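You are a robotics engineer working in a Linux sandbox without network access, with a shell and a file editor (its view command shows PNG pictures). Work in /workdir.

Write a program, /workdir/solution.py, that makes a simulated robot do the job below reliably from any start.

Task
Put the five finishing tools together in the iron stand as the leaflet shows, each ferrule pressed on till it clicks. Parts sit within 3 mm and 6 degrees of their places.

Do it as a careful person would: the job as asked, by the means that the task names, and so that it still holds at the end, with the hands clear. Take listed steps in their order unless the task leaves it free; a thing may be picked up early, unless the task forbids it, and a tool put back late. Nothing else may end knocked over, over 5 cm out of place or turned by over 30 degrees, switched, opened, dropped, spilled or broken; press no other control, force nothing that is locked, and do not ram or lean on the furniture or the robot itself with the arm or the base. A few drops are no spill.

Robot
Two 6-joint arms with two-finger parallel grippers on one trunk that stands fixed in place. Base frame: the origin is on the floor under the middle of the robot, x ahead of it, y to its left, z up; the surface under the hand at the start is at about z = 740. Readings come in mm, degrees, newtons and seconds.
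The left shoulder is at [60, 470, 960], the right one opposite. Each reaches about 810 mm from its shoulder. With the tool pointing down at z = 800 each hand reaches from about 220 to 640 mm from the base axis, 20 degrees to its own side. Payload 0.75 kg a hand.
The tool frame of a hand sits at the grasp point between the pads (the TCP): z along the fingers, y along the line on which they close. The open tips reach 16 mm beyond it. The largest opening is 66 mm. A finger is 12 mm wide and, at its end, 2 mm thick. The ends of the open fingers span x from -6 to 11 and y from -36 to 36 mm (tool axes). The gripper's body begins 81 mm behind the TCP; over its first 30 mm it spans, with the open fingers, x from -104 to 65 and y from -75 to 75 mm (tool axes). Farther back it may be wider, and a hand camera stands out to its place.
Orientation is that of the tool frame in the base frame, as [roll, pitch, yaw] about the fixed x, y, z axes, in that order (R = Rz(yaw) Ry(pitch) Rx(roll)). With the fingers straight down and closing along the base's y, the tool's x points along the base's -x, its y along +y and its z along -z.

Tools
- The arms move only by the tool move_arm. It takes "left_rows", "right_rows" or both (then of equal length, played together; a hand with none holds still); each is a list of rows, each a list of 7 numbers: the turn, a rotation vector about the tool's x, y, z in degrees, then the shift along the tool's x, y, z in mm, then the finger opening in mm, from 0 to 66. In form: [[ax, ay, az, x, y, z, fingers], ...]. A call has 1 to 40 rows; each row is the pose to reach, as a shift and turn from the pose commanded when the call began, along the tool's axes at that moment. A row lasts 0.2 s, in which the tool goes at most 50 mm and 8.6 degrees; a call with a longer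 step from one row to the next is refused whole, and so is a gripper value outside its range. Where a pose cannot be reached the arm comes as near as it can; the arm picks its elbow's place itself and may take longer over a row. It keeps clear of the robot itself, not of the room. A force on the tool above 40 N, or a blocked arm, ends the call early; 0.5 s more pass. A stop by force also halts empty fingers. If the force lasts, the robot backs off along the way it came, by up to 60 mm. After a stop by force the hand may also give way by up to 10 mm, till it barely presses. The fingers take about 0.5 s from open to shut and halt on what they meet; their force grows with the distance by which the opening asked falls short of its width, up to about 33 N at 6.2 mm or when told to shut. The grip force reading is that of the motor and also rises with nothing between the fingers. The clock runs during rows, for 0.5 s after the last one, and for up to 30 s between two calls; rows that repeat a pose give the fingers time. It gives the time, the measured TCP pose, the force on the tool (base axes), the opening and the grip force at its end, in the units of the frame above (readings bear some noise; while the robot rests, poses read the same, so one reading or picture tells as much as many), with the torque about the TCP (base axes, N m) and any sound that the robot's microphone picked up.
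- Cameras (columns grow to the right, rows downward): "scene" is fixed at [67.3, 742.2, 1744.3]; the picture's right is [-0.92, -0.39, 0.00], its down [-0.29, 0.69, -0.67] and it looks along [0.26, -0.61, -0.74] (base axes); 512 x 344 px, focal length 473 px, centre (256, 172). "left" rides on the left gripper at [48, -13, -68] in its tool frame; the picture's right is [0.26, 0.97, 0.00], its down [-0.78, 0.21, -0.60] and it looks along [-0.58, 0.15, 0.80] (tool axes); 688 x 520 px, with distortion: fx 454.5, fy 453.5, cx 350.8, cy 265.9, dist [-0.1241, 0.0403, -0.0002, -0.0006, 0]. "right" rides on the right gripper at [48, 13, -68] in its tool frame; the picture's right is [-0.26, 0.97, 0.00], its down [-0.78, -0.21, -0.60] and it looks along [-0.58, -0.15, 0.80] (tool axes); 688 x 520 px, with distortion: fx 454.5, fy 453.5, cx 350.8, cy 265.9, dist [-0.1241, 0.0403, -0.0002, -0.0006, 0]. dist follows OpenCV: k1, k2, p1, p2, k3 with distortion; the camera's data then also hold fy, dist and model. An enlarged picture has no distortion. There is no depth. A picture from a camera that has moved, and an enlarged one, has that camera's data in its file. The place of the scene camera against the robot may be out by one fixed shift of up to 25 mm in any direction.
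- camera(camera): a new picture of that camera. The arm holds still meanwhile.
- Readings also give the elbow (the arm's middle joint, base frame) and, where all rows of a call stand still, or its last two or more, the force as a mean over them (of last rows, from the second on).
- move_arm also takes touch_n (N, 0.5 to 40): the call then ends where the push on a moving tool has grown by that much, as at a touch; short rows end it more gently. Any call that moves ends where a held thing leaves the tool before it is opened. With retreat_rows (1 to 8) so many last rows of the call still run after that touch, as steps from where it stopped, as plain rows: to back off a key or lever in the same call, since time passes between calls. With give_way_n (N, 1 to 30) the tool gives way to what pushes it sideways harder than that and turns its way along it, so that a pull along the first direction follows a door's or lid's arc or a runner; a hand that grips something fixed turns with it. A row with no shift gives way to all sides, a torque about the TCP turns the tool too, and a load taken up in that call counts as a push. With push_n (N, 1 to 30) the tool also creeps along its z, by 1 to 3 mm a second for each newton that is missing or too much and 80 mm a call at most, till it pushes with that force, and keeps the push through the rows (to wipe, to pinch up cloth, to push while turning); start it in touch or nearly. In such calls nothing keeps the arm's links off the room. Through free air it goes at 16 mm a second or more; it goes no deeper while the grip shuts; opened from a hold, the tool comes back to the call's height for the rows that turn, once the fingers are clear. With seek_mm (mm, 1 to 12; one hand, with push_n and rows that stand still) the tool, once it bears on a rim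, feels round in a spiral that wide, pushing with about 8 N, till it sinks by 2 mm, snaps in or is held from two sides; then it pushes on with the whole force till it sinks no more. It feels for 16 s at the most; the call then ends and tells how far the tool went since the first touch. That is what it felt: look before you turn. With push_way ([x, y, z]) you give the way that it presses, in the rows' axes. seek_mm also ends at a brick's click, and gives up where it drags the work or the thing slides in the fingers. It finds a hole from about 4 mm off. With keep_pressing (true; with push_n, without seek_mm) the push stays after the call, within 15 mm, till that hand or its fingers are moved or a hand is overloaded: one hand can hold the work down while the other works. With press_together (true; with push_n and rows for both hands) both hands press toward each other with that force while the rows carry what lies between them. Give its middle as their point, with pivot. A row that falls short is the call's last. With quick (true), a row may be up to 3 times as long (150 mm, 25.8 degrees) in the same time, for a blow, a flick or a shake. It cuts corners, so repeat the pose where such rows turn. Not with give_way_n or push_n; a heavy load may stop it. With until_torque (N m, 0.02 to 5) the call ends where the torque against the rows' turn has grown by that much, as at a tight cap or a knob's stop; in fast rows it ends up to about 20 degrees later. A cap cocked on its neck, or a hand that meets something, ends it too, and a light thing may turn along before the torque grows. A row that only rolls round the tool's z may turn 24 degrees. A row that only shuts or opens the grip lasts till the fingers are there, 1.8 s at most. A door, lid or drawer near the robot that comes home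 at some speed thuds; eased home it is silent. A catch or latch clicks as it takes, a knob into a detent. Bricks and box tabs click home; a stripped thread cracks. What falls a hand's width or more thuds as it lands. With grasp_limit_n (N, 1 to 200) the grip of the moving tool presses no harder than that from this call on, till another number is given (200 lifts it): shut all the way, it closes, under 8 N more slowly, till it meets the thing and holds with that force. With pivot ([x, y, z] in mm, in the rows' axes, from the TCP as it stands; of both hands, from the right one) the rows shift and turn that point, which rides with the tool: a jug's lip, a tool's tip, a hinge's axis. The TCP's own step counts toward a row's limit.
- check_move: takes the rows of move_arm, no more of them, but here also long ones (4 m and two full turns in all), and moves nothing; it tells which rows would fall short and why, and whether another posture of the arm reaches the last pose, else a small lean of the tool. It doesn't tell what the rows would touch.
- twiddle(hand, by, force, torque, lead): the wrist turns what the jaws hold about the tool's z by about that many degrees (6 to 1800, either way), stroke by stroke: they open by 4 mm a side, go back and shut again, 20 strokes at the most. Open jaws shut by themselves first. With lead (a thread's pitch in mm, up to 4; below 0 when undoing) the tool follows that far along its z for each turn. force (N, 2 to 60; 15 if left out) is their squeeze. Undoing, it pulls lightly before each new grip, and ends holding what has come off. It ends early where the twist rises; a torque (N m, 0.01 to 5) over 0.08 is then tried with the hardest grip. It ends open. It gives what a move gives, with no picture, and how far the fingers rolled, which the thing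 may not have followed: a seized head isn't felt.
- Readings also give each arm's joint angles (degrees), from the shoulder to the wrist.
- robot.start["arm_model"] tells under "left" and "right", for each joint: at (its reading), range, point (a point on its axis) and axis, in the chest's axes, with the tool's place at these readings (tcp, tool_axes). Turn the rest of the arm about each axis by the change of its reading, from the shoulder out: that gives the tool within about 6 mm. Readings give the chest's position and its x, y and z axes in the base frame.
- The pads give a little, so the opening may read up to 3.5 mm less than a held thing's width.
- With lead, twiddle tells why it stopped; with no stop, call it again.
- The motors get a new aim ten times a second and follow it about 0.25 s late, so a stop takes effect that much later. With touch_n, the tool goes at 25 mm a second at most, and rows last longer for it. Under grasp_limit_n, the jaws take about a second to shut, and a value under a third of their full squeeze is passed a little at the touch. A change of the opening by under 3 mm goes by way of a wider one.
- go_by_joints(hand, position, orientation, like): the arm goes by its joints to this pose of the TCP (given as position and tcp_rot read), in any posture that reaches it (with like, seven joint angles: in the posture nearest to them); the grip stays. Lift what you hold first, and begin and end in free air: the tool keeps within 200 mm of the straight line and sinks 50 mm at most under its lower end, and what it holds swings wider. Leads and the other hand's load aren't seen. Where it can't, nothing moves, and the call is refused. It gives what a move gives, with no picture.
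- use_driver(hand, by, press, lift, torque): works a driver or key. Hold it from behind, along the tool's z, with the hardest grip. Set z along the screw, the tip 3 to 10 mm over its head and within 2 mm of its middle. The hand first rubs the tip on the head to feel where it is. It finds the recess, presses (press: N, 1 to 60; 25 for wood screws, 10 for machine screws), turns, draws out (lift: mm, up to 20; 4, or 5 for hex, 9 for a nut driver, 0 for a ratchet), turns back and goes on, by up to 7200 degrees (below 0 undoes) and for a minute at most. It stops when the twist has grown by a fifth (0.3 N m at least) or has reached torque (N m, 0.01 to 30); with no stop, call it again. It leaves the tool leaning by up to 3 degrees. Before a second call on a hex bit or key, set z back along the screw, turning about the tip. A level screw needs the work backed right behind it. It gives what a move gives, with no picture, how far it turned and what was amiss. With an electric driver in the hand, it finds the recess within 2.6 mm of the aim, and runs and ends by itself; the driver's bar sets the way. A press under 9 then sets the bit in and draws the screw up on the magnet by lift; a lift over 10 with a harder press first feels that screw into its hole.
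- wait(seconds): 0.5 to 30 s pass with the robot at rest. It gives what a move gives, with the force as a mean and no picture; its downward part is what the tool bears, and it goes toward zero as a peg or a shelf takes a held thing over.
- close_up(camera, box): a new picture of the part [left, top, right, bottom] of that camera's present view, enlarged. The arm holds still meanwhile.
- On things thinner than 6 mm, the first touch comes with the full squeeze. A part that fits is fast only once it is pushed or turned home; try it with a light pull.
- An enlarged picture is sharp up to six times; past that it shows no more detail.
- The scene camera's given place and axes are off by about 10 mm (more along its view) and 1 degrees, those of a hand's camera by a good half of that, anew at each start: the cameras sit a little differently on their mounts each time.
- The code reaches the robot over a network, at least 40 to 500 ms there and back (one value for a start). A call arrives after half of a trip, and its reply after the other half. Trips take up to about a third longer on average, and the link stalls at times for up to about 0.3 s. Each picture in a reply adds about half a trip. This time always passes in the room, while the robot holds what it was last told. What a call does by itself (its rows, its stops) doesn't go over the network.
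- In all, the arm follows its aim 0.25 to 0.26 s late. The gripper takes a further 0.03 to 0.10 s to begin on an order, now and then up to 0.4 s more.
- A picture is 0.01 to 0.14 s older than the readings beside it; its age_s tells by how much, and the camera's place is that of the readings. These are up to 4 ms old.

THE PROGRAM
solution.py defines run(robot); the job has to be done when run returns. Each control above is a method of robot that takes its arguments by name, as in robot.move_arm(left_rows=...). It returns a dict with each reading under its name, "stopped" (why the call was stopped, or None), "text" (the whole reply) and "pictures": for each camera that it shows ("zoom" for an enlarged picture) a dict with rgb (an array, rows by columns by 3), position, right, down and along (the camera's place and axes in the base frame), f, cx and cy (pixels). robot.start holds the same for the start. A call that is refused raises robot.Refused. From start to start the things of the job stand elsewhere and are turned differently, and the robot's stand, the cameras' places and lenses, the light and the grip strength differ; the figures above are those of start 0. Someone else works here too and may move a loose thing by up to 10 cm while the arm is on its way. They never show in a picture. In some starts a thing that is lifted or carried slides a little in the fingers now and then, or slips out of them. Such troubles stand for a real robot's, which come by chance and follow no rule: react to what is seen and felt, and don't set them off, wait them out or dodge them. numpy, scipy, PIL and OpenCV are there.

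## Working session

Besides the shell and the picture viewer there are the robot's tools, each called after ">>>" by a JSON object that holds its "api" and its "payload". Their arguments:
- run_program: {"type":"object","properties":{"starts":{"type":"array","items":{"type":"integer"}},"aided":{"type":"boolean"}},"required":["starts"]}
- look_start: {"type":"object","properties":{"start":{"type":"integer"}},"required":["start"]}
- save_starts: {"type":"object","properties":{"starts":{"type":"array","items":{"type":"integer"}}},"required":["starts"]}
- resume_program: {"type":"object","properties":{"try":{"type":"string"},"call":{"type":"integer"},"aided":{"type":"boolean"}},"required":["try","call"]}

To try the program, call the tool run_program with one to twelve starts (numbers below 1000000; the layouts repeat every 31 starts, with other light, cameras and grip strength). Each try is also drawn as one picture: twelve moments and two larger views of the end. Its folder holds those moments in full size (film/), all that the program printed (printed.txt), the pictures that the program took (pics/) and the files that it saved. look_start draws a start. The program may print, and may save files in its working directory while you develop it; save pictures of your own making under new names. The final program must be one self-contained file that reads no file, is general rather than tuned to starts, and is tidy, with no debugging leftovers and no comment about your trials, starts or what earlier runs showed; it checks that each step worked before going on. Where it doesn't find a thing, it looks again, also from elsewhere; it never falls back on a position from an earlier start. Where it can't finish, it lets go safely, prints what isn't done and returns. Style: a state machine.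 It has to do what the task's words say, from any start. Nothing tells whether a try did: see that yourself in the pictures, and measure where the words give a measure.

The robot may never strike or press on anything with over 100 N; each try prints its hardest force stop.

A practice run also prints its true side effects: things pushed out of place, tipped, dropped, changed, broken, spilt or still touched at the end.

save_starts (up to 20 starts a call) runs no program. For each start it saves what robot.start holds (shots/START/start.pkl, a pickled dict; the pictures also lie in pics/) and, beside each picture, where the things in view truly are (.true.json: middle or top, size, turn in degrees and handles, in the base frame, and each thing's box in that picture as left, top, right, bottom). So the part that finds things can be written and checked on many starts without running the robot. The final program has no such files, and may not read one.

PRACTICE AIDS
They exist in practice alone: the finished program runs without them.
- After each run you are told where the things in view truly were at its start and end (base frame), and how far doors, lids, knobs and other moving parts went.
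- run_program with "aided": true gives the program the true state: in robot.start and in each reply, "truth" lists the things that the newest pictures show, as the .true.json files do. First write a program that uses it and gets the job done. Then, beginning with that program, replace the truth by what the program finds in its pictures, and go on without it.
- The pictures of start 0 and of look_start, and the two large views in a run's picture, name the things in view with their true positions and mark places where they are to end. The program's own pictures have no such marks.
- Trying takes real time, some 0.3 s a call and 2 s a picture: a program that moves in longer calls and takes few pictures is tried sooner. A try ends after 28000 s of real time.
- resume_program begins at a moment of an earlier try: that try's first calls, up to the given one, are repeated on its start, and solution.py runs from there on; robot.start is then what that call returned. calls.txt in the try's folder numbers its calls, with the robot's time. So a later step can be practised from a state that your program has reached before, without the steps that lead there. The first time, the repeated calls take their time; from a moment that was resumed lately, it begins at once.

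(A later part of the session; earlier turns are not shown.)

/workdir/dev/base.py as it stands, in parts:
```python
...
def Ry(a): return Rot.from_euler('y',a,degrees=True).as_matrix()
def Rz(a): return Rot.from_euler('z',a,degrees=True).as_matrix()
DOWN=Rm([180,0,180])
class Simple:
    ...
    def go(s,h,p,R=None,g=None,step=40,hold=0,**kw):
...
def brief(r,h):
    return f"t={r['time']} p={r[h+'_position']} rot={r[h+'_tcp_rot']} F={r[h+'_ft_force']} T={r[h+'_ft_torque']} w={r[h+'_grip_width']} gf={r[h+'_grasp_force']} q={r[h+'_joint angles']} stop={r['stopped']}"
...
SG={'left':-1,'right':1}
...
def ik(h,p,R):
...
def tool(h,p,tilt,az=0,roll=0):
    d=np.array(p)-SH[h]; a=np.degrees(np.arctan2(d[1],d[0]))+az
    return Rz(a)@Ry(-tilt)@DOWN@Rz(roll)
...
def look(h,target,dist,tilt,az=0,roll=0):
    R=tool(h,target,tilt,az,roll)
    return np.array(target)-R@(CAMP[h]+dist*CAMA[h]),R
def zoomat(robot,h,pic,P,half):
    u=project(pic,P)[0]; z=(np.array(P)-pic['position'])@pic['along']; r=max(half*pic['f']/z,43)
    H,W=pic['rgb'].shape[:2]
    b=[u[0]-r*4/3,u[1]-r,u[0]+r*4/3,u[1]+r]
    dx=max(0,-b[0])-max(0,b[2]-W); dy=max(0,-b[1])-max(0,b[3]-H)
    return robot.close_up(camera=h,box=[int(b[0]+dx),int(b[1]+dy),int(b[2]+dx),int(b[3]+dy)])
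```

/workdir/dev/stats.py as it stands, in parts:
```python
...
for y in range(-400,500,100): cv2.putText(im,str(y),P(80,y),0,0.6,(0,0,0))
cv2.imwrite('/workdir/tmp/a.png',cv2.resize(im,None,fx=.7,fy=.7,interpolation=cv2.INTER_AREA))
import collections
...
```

```bash
cd /workdir; cat > solution.py <<'EOF'
import sys; sys.path.insert(0,'/workdir/dev')
from base import *
def run(robot):
    S=Simple(robot); out=[]
    T={}
    for o in robot.start['truth']: T.setdefault(o['name'],[]).append(np.array(o['centre']))
    def view(h,P,dist,tilt,az=0,roll=0,zs=(),tag=''):
        p,R=look(h,P,dist,tilt,az,roll)
        q=ik(h,p,R)
        if q is None or p[2]<860: print('skip',tag,p,q); return
        r=S.go(h,p,R,hold=2); print(tag,brief(r,h))
        c=robot.camera(camera=h); out.append((tag,h,r,c))
        for Z,half in zs: out.append((tag+'z',h,r,zoomat(robot,h,c['pictures'][h],Z,half)))
    S.go('right',[250,-400,1050],tool('right',[250,-400,0],0))
    view('left',[400,170,750],260,0,zs=[(T['ring head'][0],35),(T['cross head'][0],35),([369,219,747],30)],tag='a')
    view('left',[400,170,750],220,-35,zs=[(T['ring head'][0],35),(T['cross head'][0],35),([369,219,747],30)],tag='b')
    view('left',[510,90,774],230,-5,zs=[([510,126,774],40),([510,78,774],40),([572,49,790],65)],tag='c')
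    view('left',[580,164,820],330,35,zs=[([580,164,785],65),([547,274,747],30)],tag='d')
    S.go('left',[250,400,1050],tool('left',[250,400,0],0))
    view('right',[320,-130,750],260,0,zs=[(T['star head'][0],35),(T['bar head'][0],35),(T['triangle head'][0],35)],tag='e')
    view('right',[320,-130,750],220,-35,zs=[(T['star head'][0],35),(T['bar head'][0],35),(T['triangle head'][0],35)],tag='f')
    view('right',[690,-90,880],330,28,az=-10,zs=[([700,-110,950],90),([660,-110,810],70)],tag='g')
    view('right',[500,-170,760],250,0,zs=[([500,-170,760],110)],tag='h')
    # the grippers, seen by the other hand
    S.go('right',[380,-200,1000],tool('right',[380,-200,0],0))
    S.go('left',[350,150,1050],Rz(-90)@Ry(-50)@DOWN,hold=2)
    for roll in (-90,-45,0,45,90):
        r=S.go('right',[380,-170,950],DOWN@Rz(roll),hold=2); print(brief(r,'right'))
        out.append(('G%d'%roll,'left',r,robot.camera(camera='left')))
    pickle.dump(out,open('out.pkl','wb'))
EOF
cat > dev/mont.py <<'EOF'
import cv2,numpy as np
def mont(ims,cols,w=500,labels=None,path='/workdir/tmp/a.png',rgb=True):
    h=int(w*3/4); out=[]
    for i,a in enumerate(ims):
        if a.ndim==2: a=np.dstack([a]*3)
        s=min(w/a.shape[1],h/a.shape[0]); b=cv2.resize(np.ascontiguousarray(a),None,fx=s,fy=s,interpolation=cv2.INTER_AREA if s<1 else cv2.INTER_CUBIC)
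        c=np.zeros((h,w,3),np.uint8); c[:b.shape[0],:b.shape[1]]=b[:h,:w,::-1] if rgb else b[:h,:w]
        if labels: cv2.putText(c,str(labels[i]),(4,16),0,0.5,(255,0,255),1,cv2.LINE_AA)
        out.append(c)
    while len(out)%cols: out.append(out[0]*0)
    cv2.imwrite(path,np.vstack([np.hstack(out[i:i+cols]) for i in range(0,len(out),cols)]))
EOF
```

```text
(no output)
```

>>> {"api": "run_program", "payload": {"starts": [0], "aided": true}}

```text
start 0: the program ran to its end; ended at 42 s after 50 calls; force stops 0; side effects: none; picture: runs/005_start0/film.png
truly, at the start (base frame, mm): iron tool stand middle [510.0, 30.0, 757.0], turned -90.0 degrees; red handle middle [580.0, 164.0, 785.0], turned -111.0 degrees; star head middle [327.0, -52.0, 749.0], turned -35.0 degrees; yellow handle middle [334.0, -1.0, 785.0], turned -89.0 degrees; ring head middle [419.0, 197.0, 748.0], turned 107.0 degrees; green handle middle [312.0, 218.0, 785.0], turned -180.0 degrees; bar head middle [287.0, -138.0, 746.0], turned 52.0 degrees; blue handle middle [572.0, 49.0, 785.0], turned 55.0 degrees; cross head middle [377.0, 131.0, 748.0], turned -113.0 degrees; white handle middle [420.0, 28.0, 785.0], turned 95.0 degrees; triangle head middle [342.0, -215.0, 750.0], turned 169.0 degrees; ferrule middle [398.0, 68.0, 747.0], turned 90.0 degrees; ferrule middle [570.0, 117.0, 747.0], turned -118.0 degrees; ferrule middle [547.0, 274.0, 747.0], turned 27.0 degrees; ferrule middle [369.0, 219.0, 747.0], turned -4.0 degrees; ferrule middle [415.0, -51.0, 747.0], turned -62.0 degrees
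truly, at the end (base frame, mm): iron tool stand middle [510.0, 30.0, 757.0], turned -90.0 degrees; red handle middle [580.0, 164.0, 785.0], turned -111.0 degrees; star head middle [327.0, -52.0, 749.0], turned -35.0 degrees; yellow handle middle [334.0, -1.0, 785.0], turned -89.0 degrees; ring head middle [419.0, 197.0, 748.0], turned 107.0 degrees; green handle middle [312.0, 218.0, 785.0], turned -180.0 degrees; bar head middle [287.0, -138.0, 746.0], turned 52.0 degrees; blue handle middle [572.0, 49.0, 785.0], turned 55.0 degrees; cross head middle [377.0, 131.0, 748.0], turned -113.0 degrees; triangle head middle [342.0, -215.0, 750.0], turned 169.0 degrees; ferrule middle [570.0, 117.0, 747.0], turned -118.0 degrees; ferrule middle [547.0, 274.0, 747.0], turned 27.0 degrees; ferrule middle [369.0, 219.0, 747.0], turned -4.0 degrees; head block middle [500.0, -170.0, 754.0], turned -90.0 degrees; banded wax cake middle [445.0, -460.0, 748.0], turned -94.0 degrees; tool leaflet middle [682.0, 30.0, 887.0], turned -90.0 degrees
a t=4.3 p=[309.3, 214.6, 893.3] rot=[-179.9, 0.6, 138.6] F=[0.9, -2.1, 3.6] T=[0.12, 0.03, 0.08] w=66.0 gf=0.1 q=[45.6, 7.6, 0.0, 113.8, 0.1, 58.0, 4.1] stop=None
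b t=6.9 p=[384.6, 153.7, 883.1] rot=[-180.0, -34.8, 138.4] F=[-15.4, 13.4, -0.2] T=[-0.09, -0.16, 0.1] w=66.0 gf=0.1 q=[43.7, 51.6, 0.0, 48.6, 1.3, 114.7, 2.3] stop=None
c t=9.2 p=[437.2, 119.8, 888.3] rot=[-179.9, -6.1, 139.6] F=[12.3, -13.1, -0.5] T=[0.02, 0.11, 0.0] w=66.0 gf=0.1 q=[42.7, 41.1, 0.0, 60.5, 0.4, 84.5, 2.2] stop=None
d t=12.0 p=[364.1, 247.2, 898.1] rot=[-180.0, 34.8, 149.2] F=[6.5, -4.7, -1.7] T=[0.13, 0.12, -0.02] w=66.0 gf=0.1 q=[38.6, -3.5, 0.0, 135.6, -18.4, 14.1, 24.2] stop=None
e t=16.6 p=[235.8, -199.1, 892.3] rot=[-179.9, 0.3, -127.9] F=[-4.2, -7.2, -0.1] T=[0.09, 0.04, -0.12] w=66.1 gf=0.0 q=[57.1, 2.3, 0.0, 121.1, -0.1, 56.3, 5.0] stop=None
f t=19.2 p=[301.3, -119.6, 888.0] rot=[-179.6, -34.9, -127.5] F=[-9.1, -11.7, -0.1] T=[0.07, -0.17, 0.06] w=66.1 gf=0.0 q=[55.0, 44.0, 0.0, 61.9, 1.1, 109.0, 2.3] stop=None
g t=22.5 p=[471.3, -131.8, 978.3] rot=[-179.8, 27.0, -158.4] F=[10.0, 9.2, 0.8] T=[-0.08, 0.13, 0.03] w=66.1 gf=0.2 q=[43.1, 19.2, 0.0, 83.9, -12.3, 52.3, 26.8] stop=None
h t=24.8 p=[406.1, -202.8, 899.0] rot=[179.6, 1.0, -145.6] F=[0.9, 0.7, 3.1] T=[-0.03, -0.06, -0.04] w=66.1 gf=0.0 q=[37.6, 20.2, 0.0, 93.8, 0.3, 65.0, 3.0] stop=None
t=32.1 p=[380.9, -171.7, 953.0] rot=[-179.7, 0.5, -90.6] F=[-2.4, -1.4, 2.6] T=[-0.05, 0.07, -0.07] w=66.1 gf=0.1 q=[42.9, 17.3, 0.0, 87.3, 0.1, 74.9, -46.6] stop=None
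t=34.5 p=[380.7, -171.6, 952.1] rot=[179.9, 0.4, -134.7] F=[0.1, -0.6, 0.6] T=[-0.11, 0.04, 0.13] w=66.1 gf=0.1 q=[42.9, 17.5, 0.0, 87.3, 0.2, 74.9, -2.5] stop=None
t=37.0 p=[379.8, -171.7, 950.7] rot=[179.9, -0.1, -179.9] F=[-7.4, -7.3, -1.6] T=[0.01, -0.11, 0.1] w=66.1 gf=0.0 q=[42.9, 17.6, 0.0, 87.3, 0.2, 75.1, 42.7] stop=None
t=39.5 p=[380.1, -171.4, 950.8] rot=[180.0, -0.2, 135.1] F=[-1.3, -2.7, -0.7] T=[0.07, 0.0, 0.07] w=66.1 gf=0.1 q=[42.9, 17.7, 0.0, 87.2, 0.2, 75.1, 87.7] stop=None
t=41.9 p=[380.7, -170.9, 951.2] rot=[179.9, -0.3, 89.8] F=[-3.8, -4.0, -0.1] T=[-0.02, 0.05, 0.08] w=66.1 gf=0.1 q=[42.9, 17.7, 0.0, 87.2, 0.2, 74.9, 133.0] stop=None
```

```bash
cd /workdir; cat > tmp/t.py <<'EOF'
import sys; sys.path.insert(0,'/workdir/dev')
from base import *; from mont import mont
o=pickle.load(open('runs/005_start0/out.pkl','rb'))
z=[(i,t,c['pictures']['zoom']['rgb'][::-1,::-1]) for i,(t,h,r,c) in enumerate(o) if t.endswith('z')]
mont([a[2] for a in z],5,400,[f'{a[0]} {a[1]}' for a in z])
z=[(i,t,c['pictures'][h]['rgb'][::-1,::-1]) for i,(t,h,r,c) in enumerate(o) if t[0]=='G']
mont([a[2] for a in z],3,600,[f'{a[0]} {a[1]}' for a in z],path='tmp/b.png')
EOF
python3 tmp/t.py
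```

```text
(no output)
```

View /workdir/tmp/a.png

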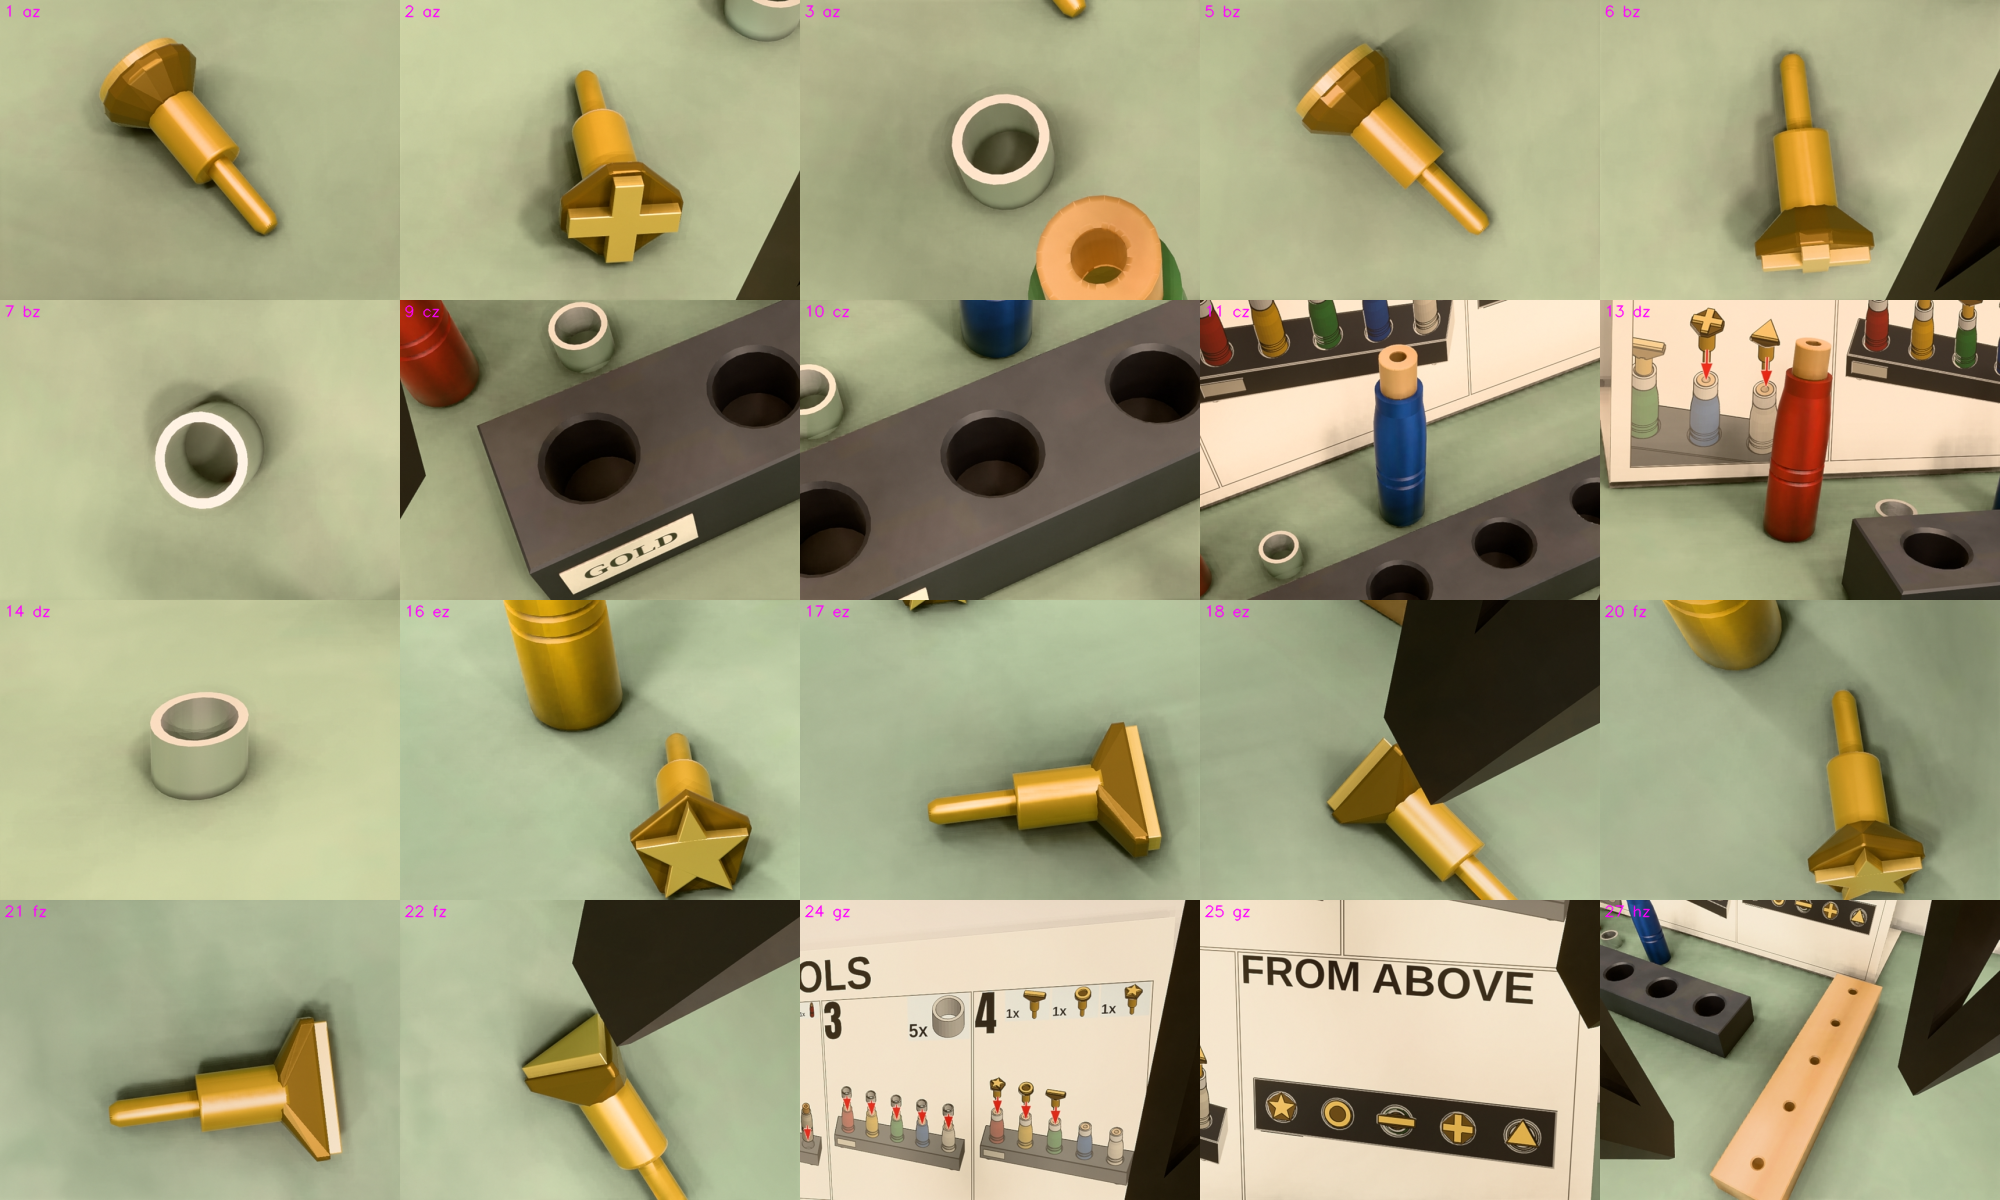

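View /workdir/tmp/b.png

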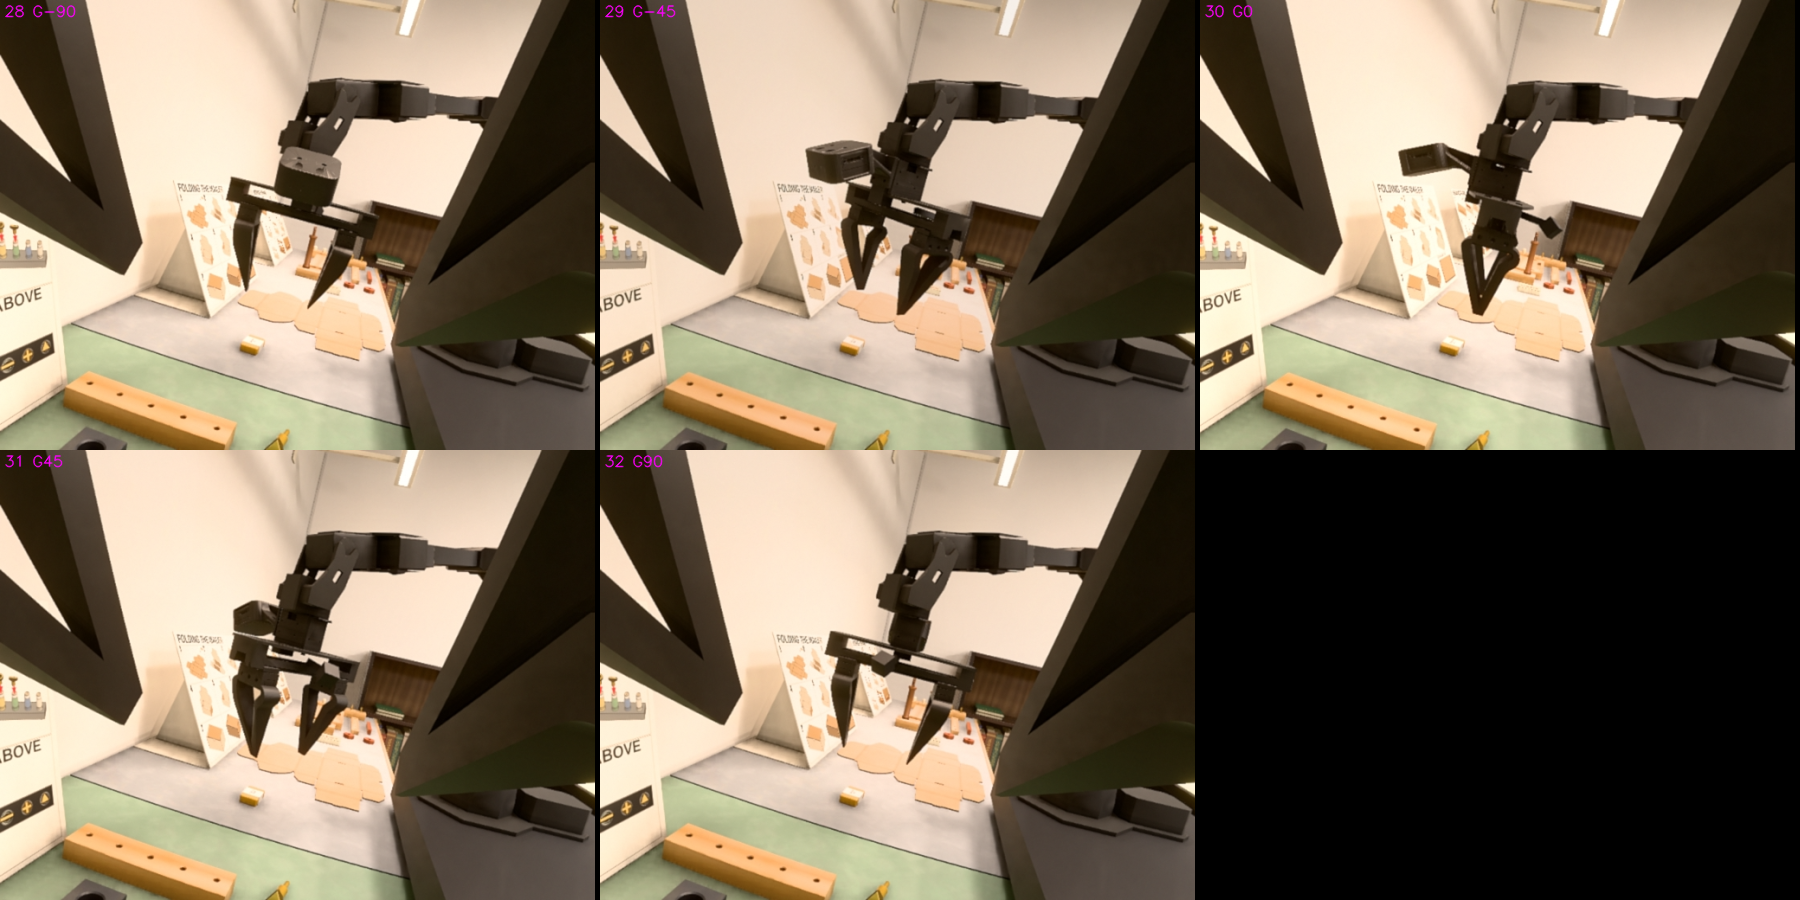

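```bash
cd /workdir
cat > solution.py <<'EOF'
import sys; sys.path.insert(0,'/workdir/dev')
from base import *
def run(robot):
    S=Simple(robot); out=[]; moves=[]
    rng=np.random.default_rng(1)
    st=[np.array(o['centre']) for o in robot.start['truth'] if 'stand' in o['name']][0]
    def go(h,p,R,tag,pic=True,hold=2):
        r=S.go(h,p,R,hold=hold); moves.append((tag,h,np.array(p),R,r))
        if pic: out.append((tag,h,r,robot.camera(camera=h)))
    for h,o in (('left','right'),('right','left')):
        home=[250,400*(1 if o=='left' else -1),1050]
        S.go(o,home,tool(o,home,0))
        n=0
        while n<12:
            P=st+[rng.uniform(-60,30),rng.uniform(-80,80),0]
            roll=rng.choice([0,0,0,60,-60,120,-120]); tilt=rng.uniform(-10,35)
            p,R=look(h,P,rng.uniform(220,400),tilt,rng.uniform(-30,30),roll); q=ik(h,p,R)
            if q is None or p[2]<900 or p[0]>st[0]-10 or q[2]<25 or q[4]<20 or abs(q[5])>150 or p[1]*SG[h]>100: continue
            p0,R0=S.cmd[h]; ok=True
            for k in np.linspace(0,1,10):
                qq=ik(h,p0+(p-p0)*k,R0@Rot.from_rotvec(Rot.from_matrix(R0.T@R).as_rotvec()*k).as_matrix())
                if qq is None or qq[4]<15 or abs(qq[5])>160: ok=False
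            if not ok: continue
            go(h,p,R,'big'); n+=1
        p,R=look(h,st+[0,-40*SG[h],0],240,12); 
        go(h,p+[0,0,40],R,'small',False)
        go(h,p,R,'small')
        for d in ([15,0,0],[0,0,0],[-15,0,0],[0,0,0],[0,15,0],[0,0,0],[0,-15,0],[0,0,0],[0,0,-15],[0,0,0]):
            go(h,p+d,R,'small',not any(d))
        for ax in (Rx,Ry,Rz):
            for a in (5,0,-5,0): go(h,p,R@ax(a),'small',a==0 and h=='left')
        for ax in range(3):
            for k in list(range(0,6))+list(range(6,-6,-1))+list(range(-6,1)):
                if h=='left': go(h,p+np.eye(3)[ax]*k*0.8,R,'creep',False,0)
    pickle.dump((out,moves),open('out.pkl','wb'))
EOF
```

```text
(no output)
```

>>> {"api": "run_program", "payload": {"starts": [0,7,18], "aided": true}}

```text
start 0: the program ran to its end; ended at 191 s after 191 calls; force stops 0; side effects: none; picture: runs/006_start0/film.png
truly, at the start (base frame, mm): iron tool stand middle [510.0, 30.0, 757.0], turned -90.0 degrees; red handle middle [580.0, 164.0, 785.0], turned -111.0 degrees; star head middle [327.0, -52.0, 749.0], turned -35.0 degrees; yellow handle middle [334.0, -1.0, 785.0], turned -89.0 degrees; ring head middle [419.0, 197.0, 748.0], turned 107.0 degrees; green handle middle [312.0, 218.0, 785.0], turned -180.0 degrees; bar head middle [287.0, -138.0, 746.0], turned 52.0 degrees; blue handle middle [572.0, 49.0, 785.0], turned 55.0 degrees; cross head middle [377.0, 131.0, 748.0], turned -113.0 degrees; white handle middle [420.0, 28.0, 785.0], turned 95.0 degrees; triangle head middle [342.0, -215.0, 750.0], turned 169.0 degrees; ferrule middle [398.0, 68.0, 747.0], turned 90.0 degrees; ferrule middle [570.0, 117.0, 747.0], turned -118.0 degrees; ferrule middle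 [547.0, 274.0, 747.0], turned 27.0 degrees; ferrule middle [369.0, 219.0, 747.0], turned -4.0 degrees; ferrule middle [415.0, -51.0, 747.0], turned -62.0 degrees
truly, at the end (base frame, mm): iron tool stand middle [510.0, 30.0, 757.0], turned -90.0 degrees; red handle middle [580.0, 164.0, 785.0], turned -111.0 degrees; star head middle [327.0, -52.0, 749.0], turned -35.0 degrees; yellow handle middle [334.0, -1.0, 785.0], turned -89.0 degrees; ring head middle [419.0, 197.0, 748.0], turned 107.0 degrees; green handle middle [312.0, 218.0, 785.0], turned -180.0 degrees; bar head middle [287.0, -138.0, 746.0], turned 52.0 degrees; blue handle middle [572.0, 49.0, 785.0], turned 55.0 degrees; cross head middle [377.0, 131.0, 748.0], turned -113.0 degrees; white handle middle [420.0, 28.0, 785.0], turned 95.0 degrees; triangle head middle [342.0, -215.0, 750.0], turned 169.0 degrees; ferrule middle [398.0, 68.0, 747.0], turned 90.0 degrees; ferrule middle [570.0, 117.0, 747.0], turned -118.0 degrees; ferrule middle [547.0, 274.0, 747.0], turned 27.0 degrees; ferrule middle [415.0, -51.0, 747.0], turned -62.0 degrees; head block middle [500.0, -170.0, 754.0], turned -90.0 degrees

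start 7: the program ran to its end; ended at 270 s after 191 calls; force stops 0; side effects: none; picture: runs/006_start7/film.png
truly, at the start (base frame, mm): iron tool stand middle [510.0, 30.0, 757.0], turned -90.0 degrees; red handle middle [573.0, 51.0, 785.0], turned 13.0 degrees; star head middle [437.0, -13.0, 749.0], turned -32.0 degrees; yellow handle middle [423.0, 55.0, 785.0], turned -66.0 degrees; ring head middle [281.0, 75.0, 748.0], turned -143.0 degrees; green handle middle [422.0, 264.0, 785.0], turned 164.0 degrees; bar head middle [293.0, -132.0, 750.0], turned -171.0 degrees; blue handle middle [454.0, 135.0, 785.0], turned -172.0 degrees; cross head middle [353.0, -56.0, 748.0], turned -81.0 degrees; white handle middle [318.0, 236.0, 785.0], turned 111.0 degrees; triangle head middle [519.0, -242.0, 750.0], turned -48.0 degrees; ferrule middle [534.0, 245.0, 747.0], turned -146.0 degrees; ferrule middle [297.0, -164.0, 747.0], turned 108.0 degrees; ferrule middle [558.0, 188.0, 747.0], turned -151.0 degrees; ferrule middle [332.0, 90.0, 747.0], turned -115.0 degrees; ferrule middle [582.0, 143.0, 747.0], turned -82.0 degrees
truly, at the end (base frame, mm): iron tool stand middle [510.0, 30.0, 757.0], turned -90.0 degrees; red handle middle [573.0, 51.0, 785.0], turned 13.0 degrees; star head middle [437.0, -13.0, 749.0], turned -32.0 degrees; yellow handle middle [423.0, 55.0, 785.0], turned -66.0 degrees; ring head middle [281.0, 75.0, 748.0], turned -143.0 degrees; green handle middle [422.0, 264.0, 785.0], turned 164.0 degrees; bar head middle [293.0, -132.0, 750.0], turned -171.0 degrees; blue handle middle [454.0, 135.0, 785.0], turned -172.0 degrees; cross head middle [353.0, -56.0, 748.0], turned -81.0 degrees; triangle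 head middle [519.0, -242.0, 750.0], turned -48.0 degrees; ferrule middle [534.0, 245.0, 747.0], turned -146.0 degrees; ferrule middle [297.0, -164.0, 747.0], turned 108.0 degrees; ferrule middle [558.0, 188.0, 747.0], turned -151.0 degrees; ferrule middle [332.0, 90.0, 747.0], turned -115.0 degrees; ferrule middle [582.0, 143.0, 747.0], turned -82.0 degrees; head block middle [500.0, -170.0, 754.0], turned -90.0 degrees

start 18: the program ran to its end; ended at 201 s after 191 calls; force stops 0; side effects: none; picture: runs/006_start18/film.png
truly, at the start (base frame, mm): iron tool stand middle [510.0, 30.0, 757.0], turned -90.0 degrees; red handle middle [410.0, 243.0, 785.0], turned 114.0 degrees; star head middle [579.0, -252.0, 749.0], turned -111.0 degrees; yellow handle middle [436.0, 134.0, 785.0], turned -98.0 degrees; ring head middle [370.0, 142.0, 748.0], turned -5.0 degrees; green handle middle [617.0, 293.0, 785.0], turned -173.0 degrees; bar head middle [666.0, -214.0, 746.0], turned -170.0 degrees; blue handle middle [486.0, 204.0, 785.0], turned -102.0 degrees; cross head middle [326.0, -80.0, 748.0], turned -70.0 degrees; white handle middle [376.0, 26.0, 785.0], turned -103.0 degrees; triangle head middle [561.0, -48.0, 750.0], turned -179.0 degrees; ferrule middle [428.0, 324.0, 747.0], turned -123.0 degrees; ferrule middle [305.0, 28.0, 747.0], turned 154.0 degrees; ferrule middle [410.0, -44.0, 747.0], turned -5.0 degrees; ferrule middle [503.0, -274.0, 747.0], turned 97.0 degrees; ferrule middle [290.0, 150.0, 747.0], turned -5.0 degrees
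truly, at the end (base frame, mm): iron tool stand middle [510.0, 30.0, 757.0], turned -90.0 degrees; red handle middle [410.0, 243.0, 785.0], turned 114.0 degrees; star head middle [579.0, -252.0, 749.0], turned -111.0 degrees; yellow handle middle [436.0, 134.0, 785.0], turned -98.0 degrees; ring head middle [370.0, 142.0, 748.0], turned -5.0 degrees; green handle middle [617.0, 293.0, 785.0], turned -173.0 degrees; bar head middle [666.0, -214.0, 746.0], turned -170.0 degrees; blue handle middle [486.0, 204.0, 785.0], turned -102.0 degrees; white handle middle [376.0, 26.0, 785.0], turned -103.0 degrees; triangle head middle [561.0, -48.0, 750.0], turned -179.0 degrees; ferrule middle [428.0, 324.0, 747.0], turned -123.0 degrees; ferrule middle [305.0, 28.0, 747.0], turned 154.0 degrees; ferrule middle [410.0, -44.0, 747.0], turned -5.0 degrees; ferrule middle [290.0, 150.0, 747.0], turned -5.0 degrees; head block middle [500.0, -170.0, 754.0], turned -90.0 degrees; tool leaflet middle [682.0, 30.0, 887.0], turned -90.0 degrees
```

```bash
cd /workdir; ls -la --time-style=full-iso runs/*/out.pkl runs/*/solution.py
```

```text
-rw-r--r-- 1 agent agent     1448 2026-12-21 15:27:56.413606449 +0000 runs/003_start0/solution.py
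-rw-r--r-- 1 agent agent  9634902 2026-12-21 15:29:42.755140694 +0000 runs/004_start2/out.pkl
-rw-r--r-- 1 agent agent      475 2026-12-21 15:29:22.659994772 +0000 runs/004_start2/solution.py
-rw-r--r-- 1 agent agent 35401764 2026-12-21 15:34:39.099150907 +0000 runs/005_start0/out.pkl
-rw-r--r-- 1 agent agent     1960 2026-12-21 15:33:16.749670792 +0000 runs/005_start0/solution.py
-rw-r--r-- 1 agent agent 45826218 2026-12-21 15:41:53.183165868 +0000 runs/006_start0/out.pkl
-rw-r--r-- 1 agent agent     1860 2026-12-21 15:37:49.080998627 +0000 runs/006_start0/solution.py
-rw-r--r-- 1 agent agent 45826387 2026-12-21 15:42:03.607166227 +0000 runs/006_start18/out.pkl
-rw-r--r-- 1 agent agent     1860 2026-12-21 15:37:47.304289182 +0000 runs/006_start18/solution.py
-rw-r--r-- 1 agent agent 45826632 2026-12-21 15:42:59.811168164 +0000 runs/006_start7/out.pkl
-rw-r--r-- 1 agent agent     1860 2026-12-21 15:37:48.864643150 +0000 runs/006_start7/solution.py
```

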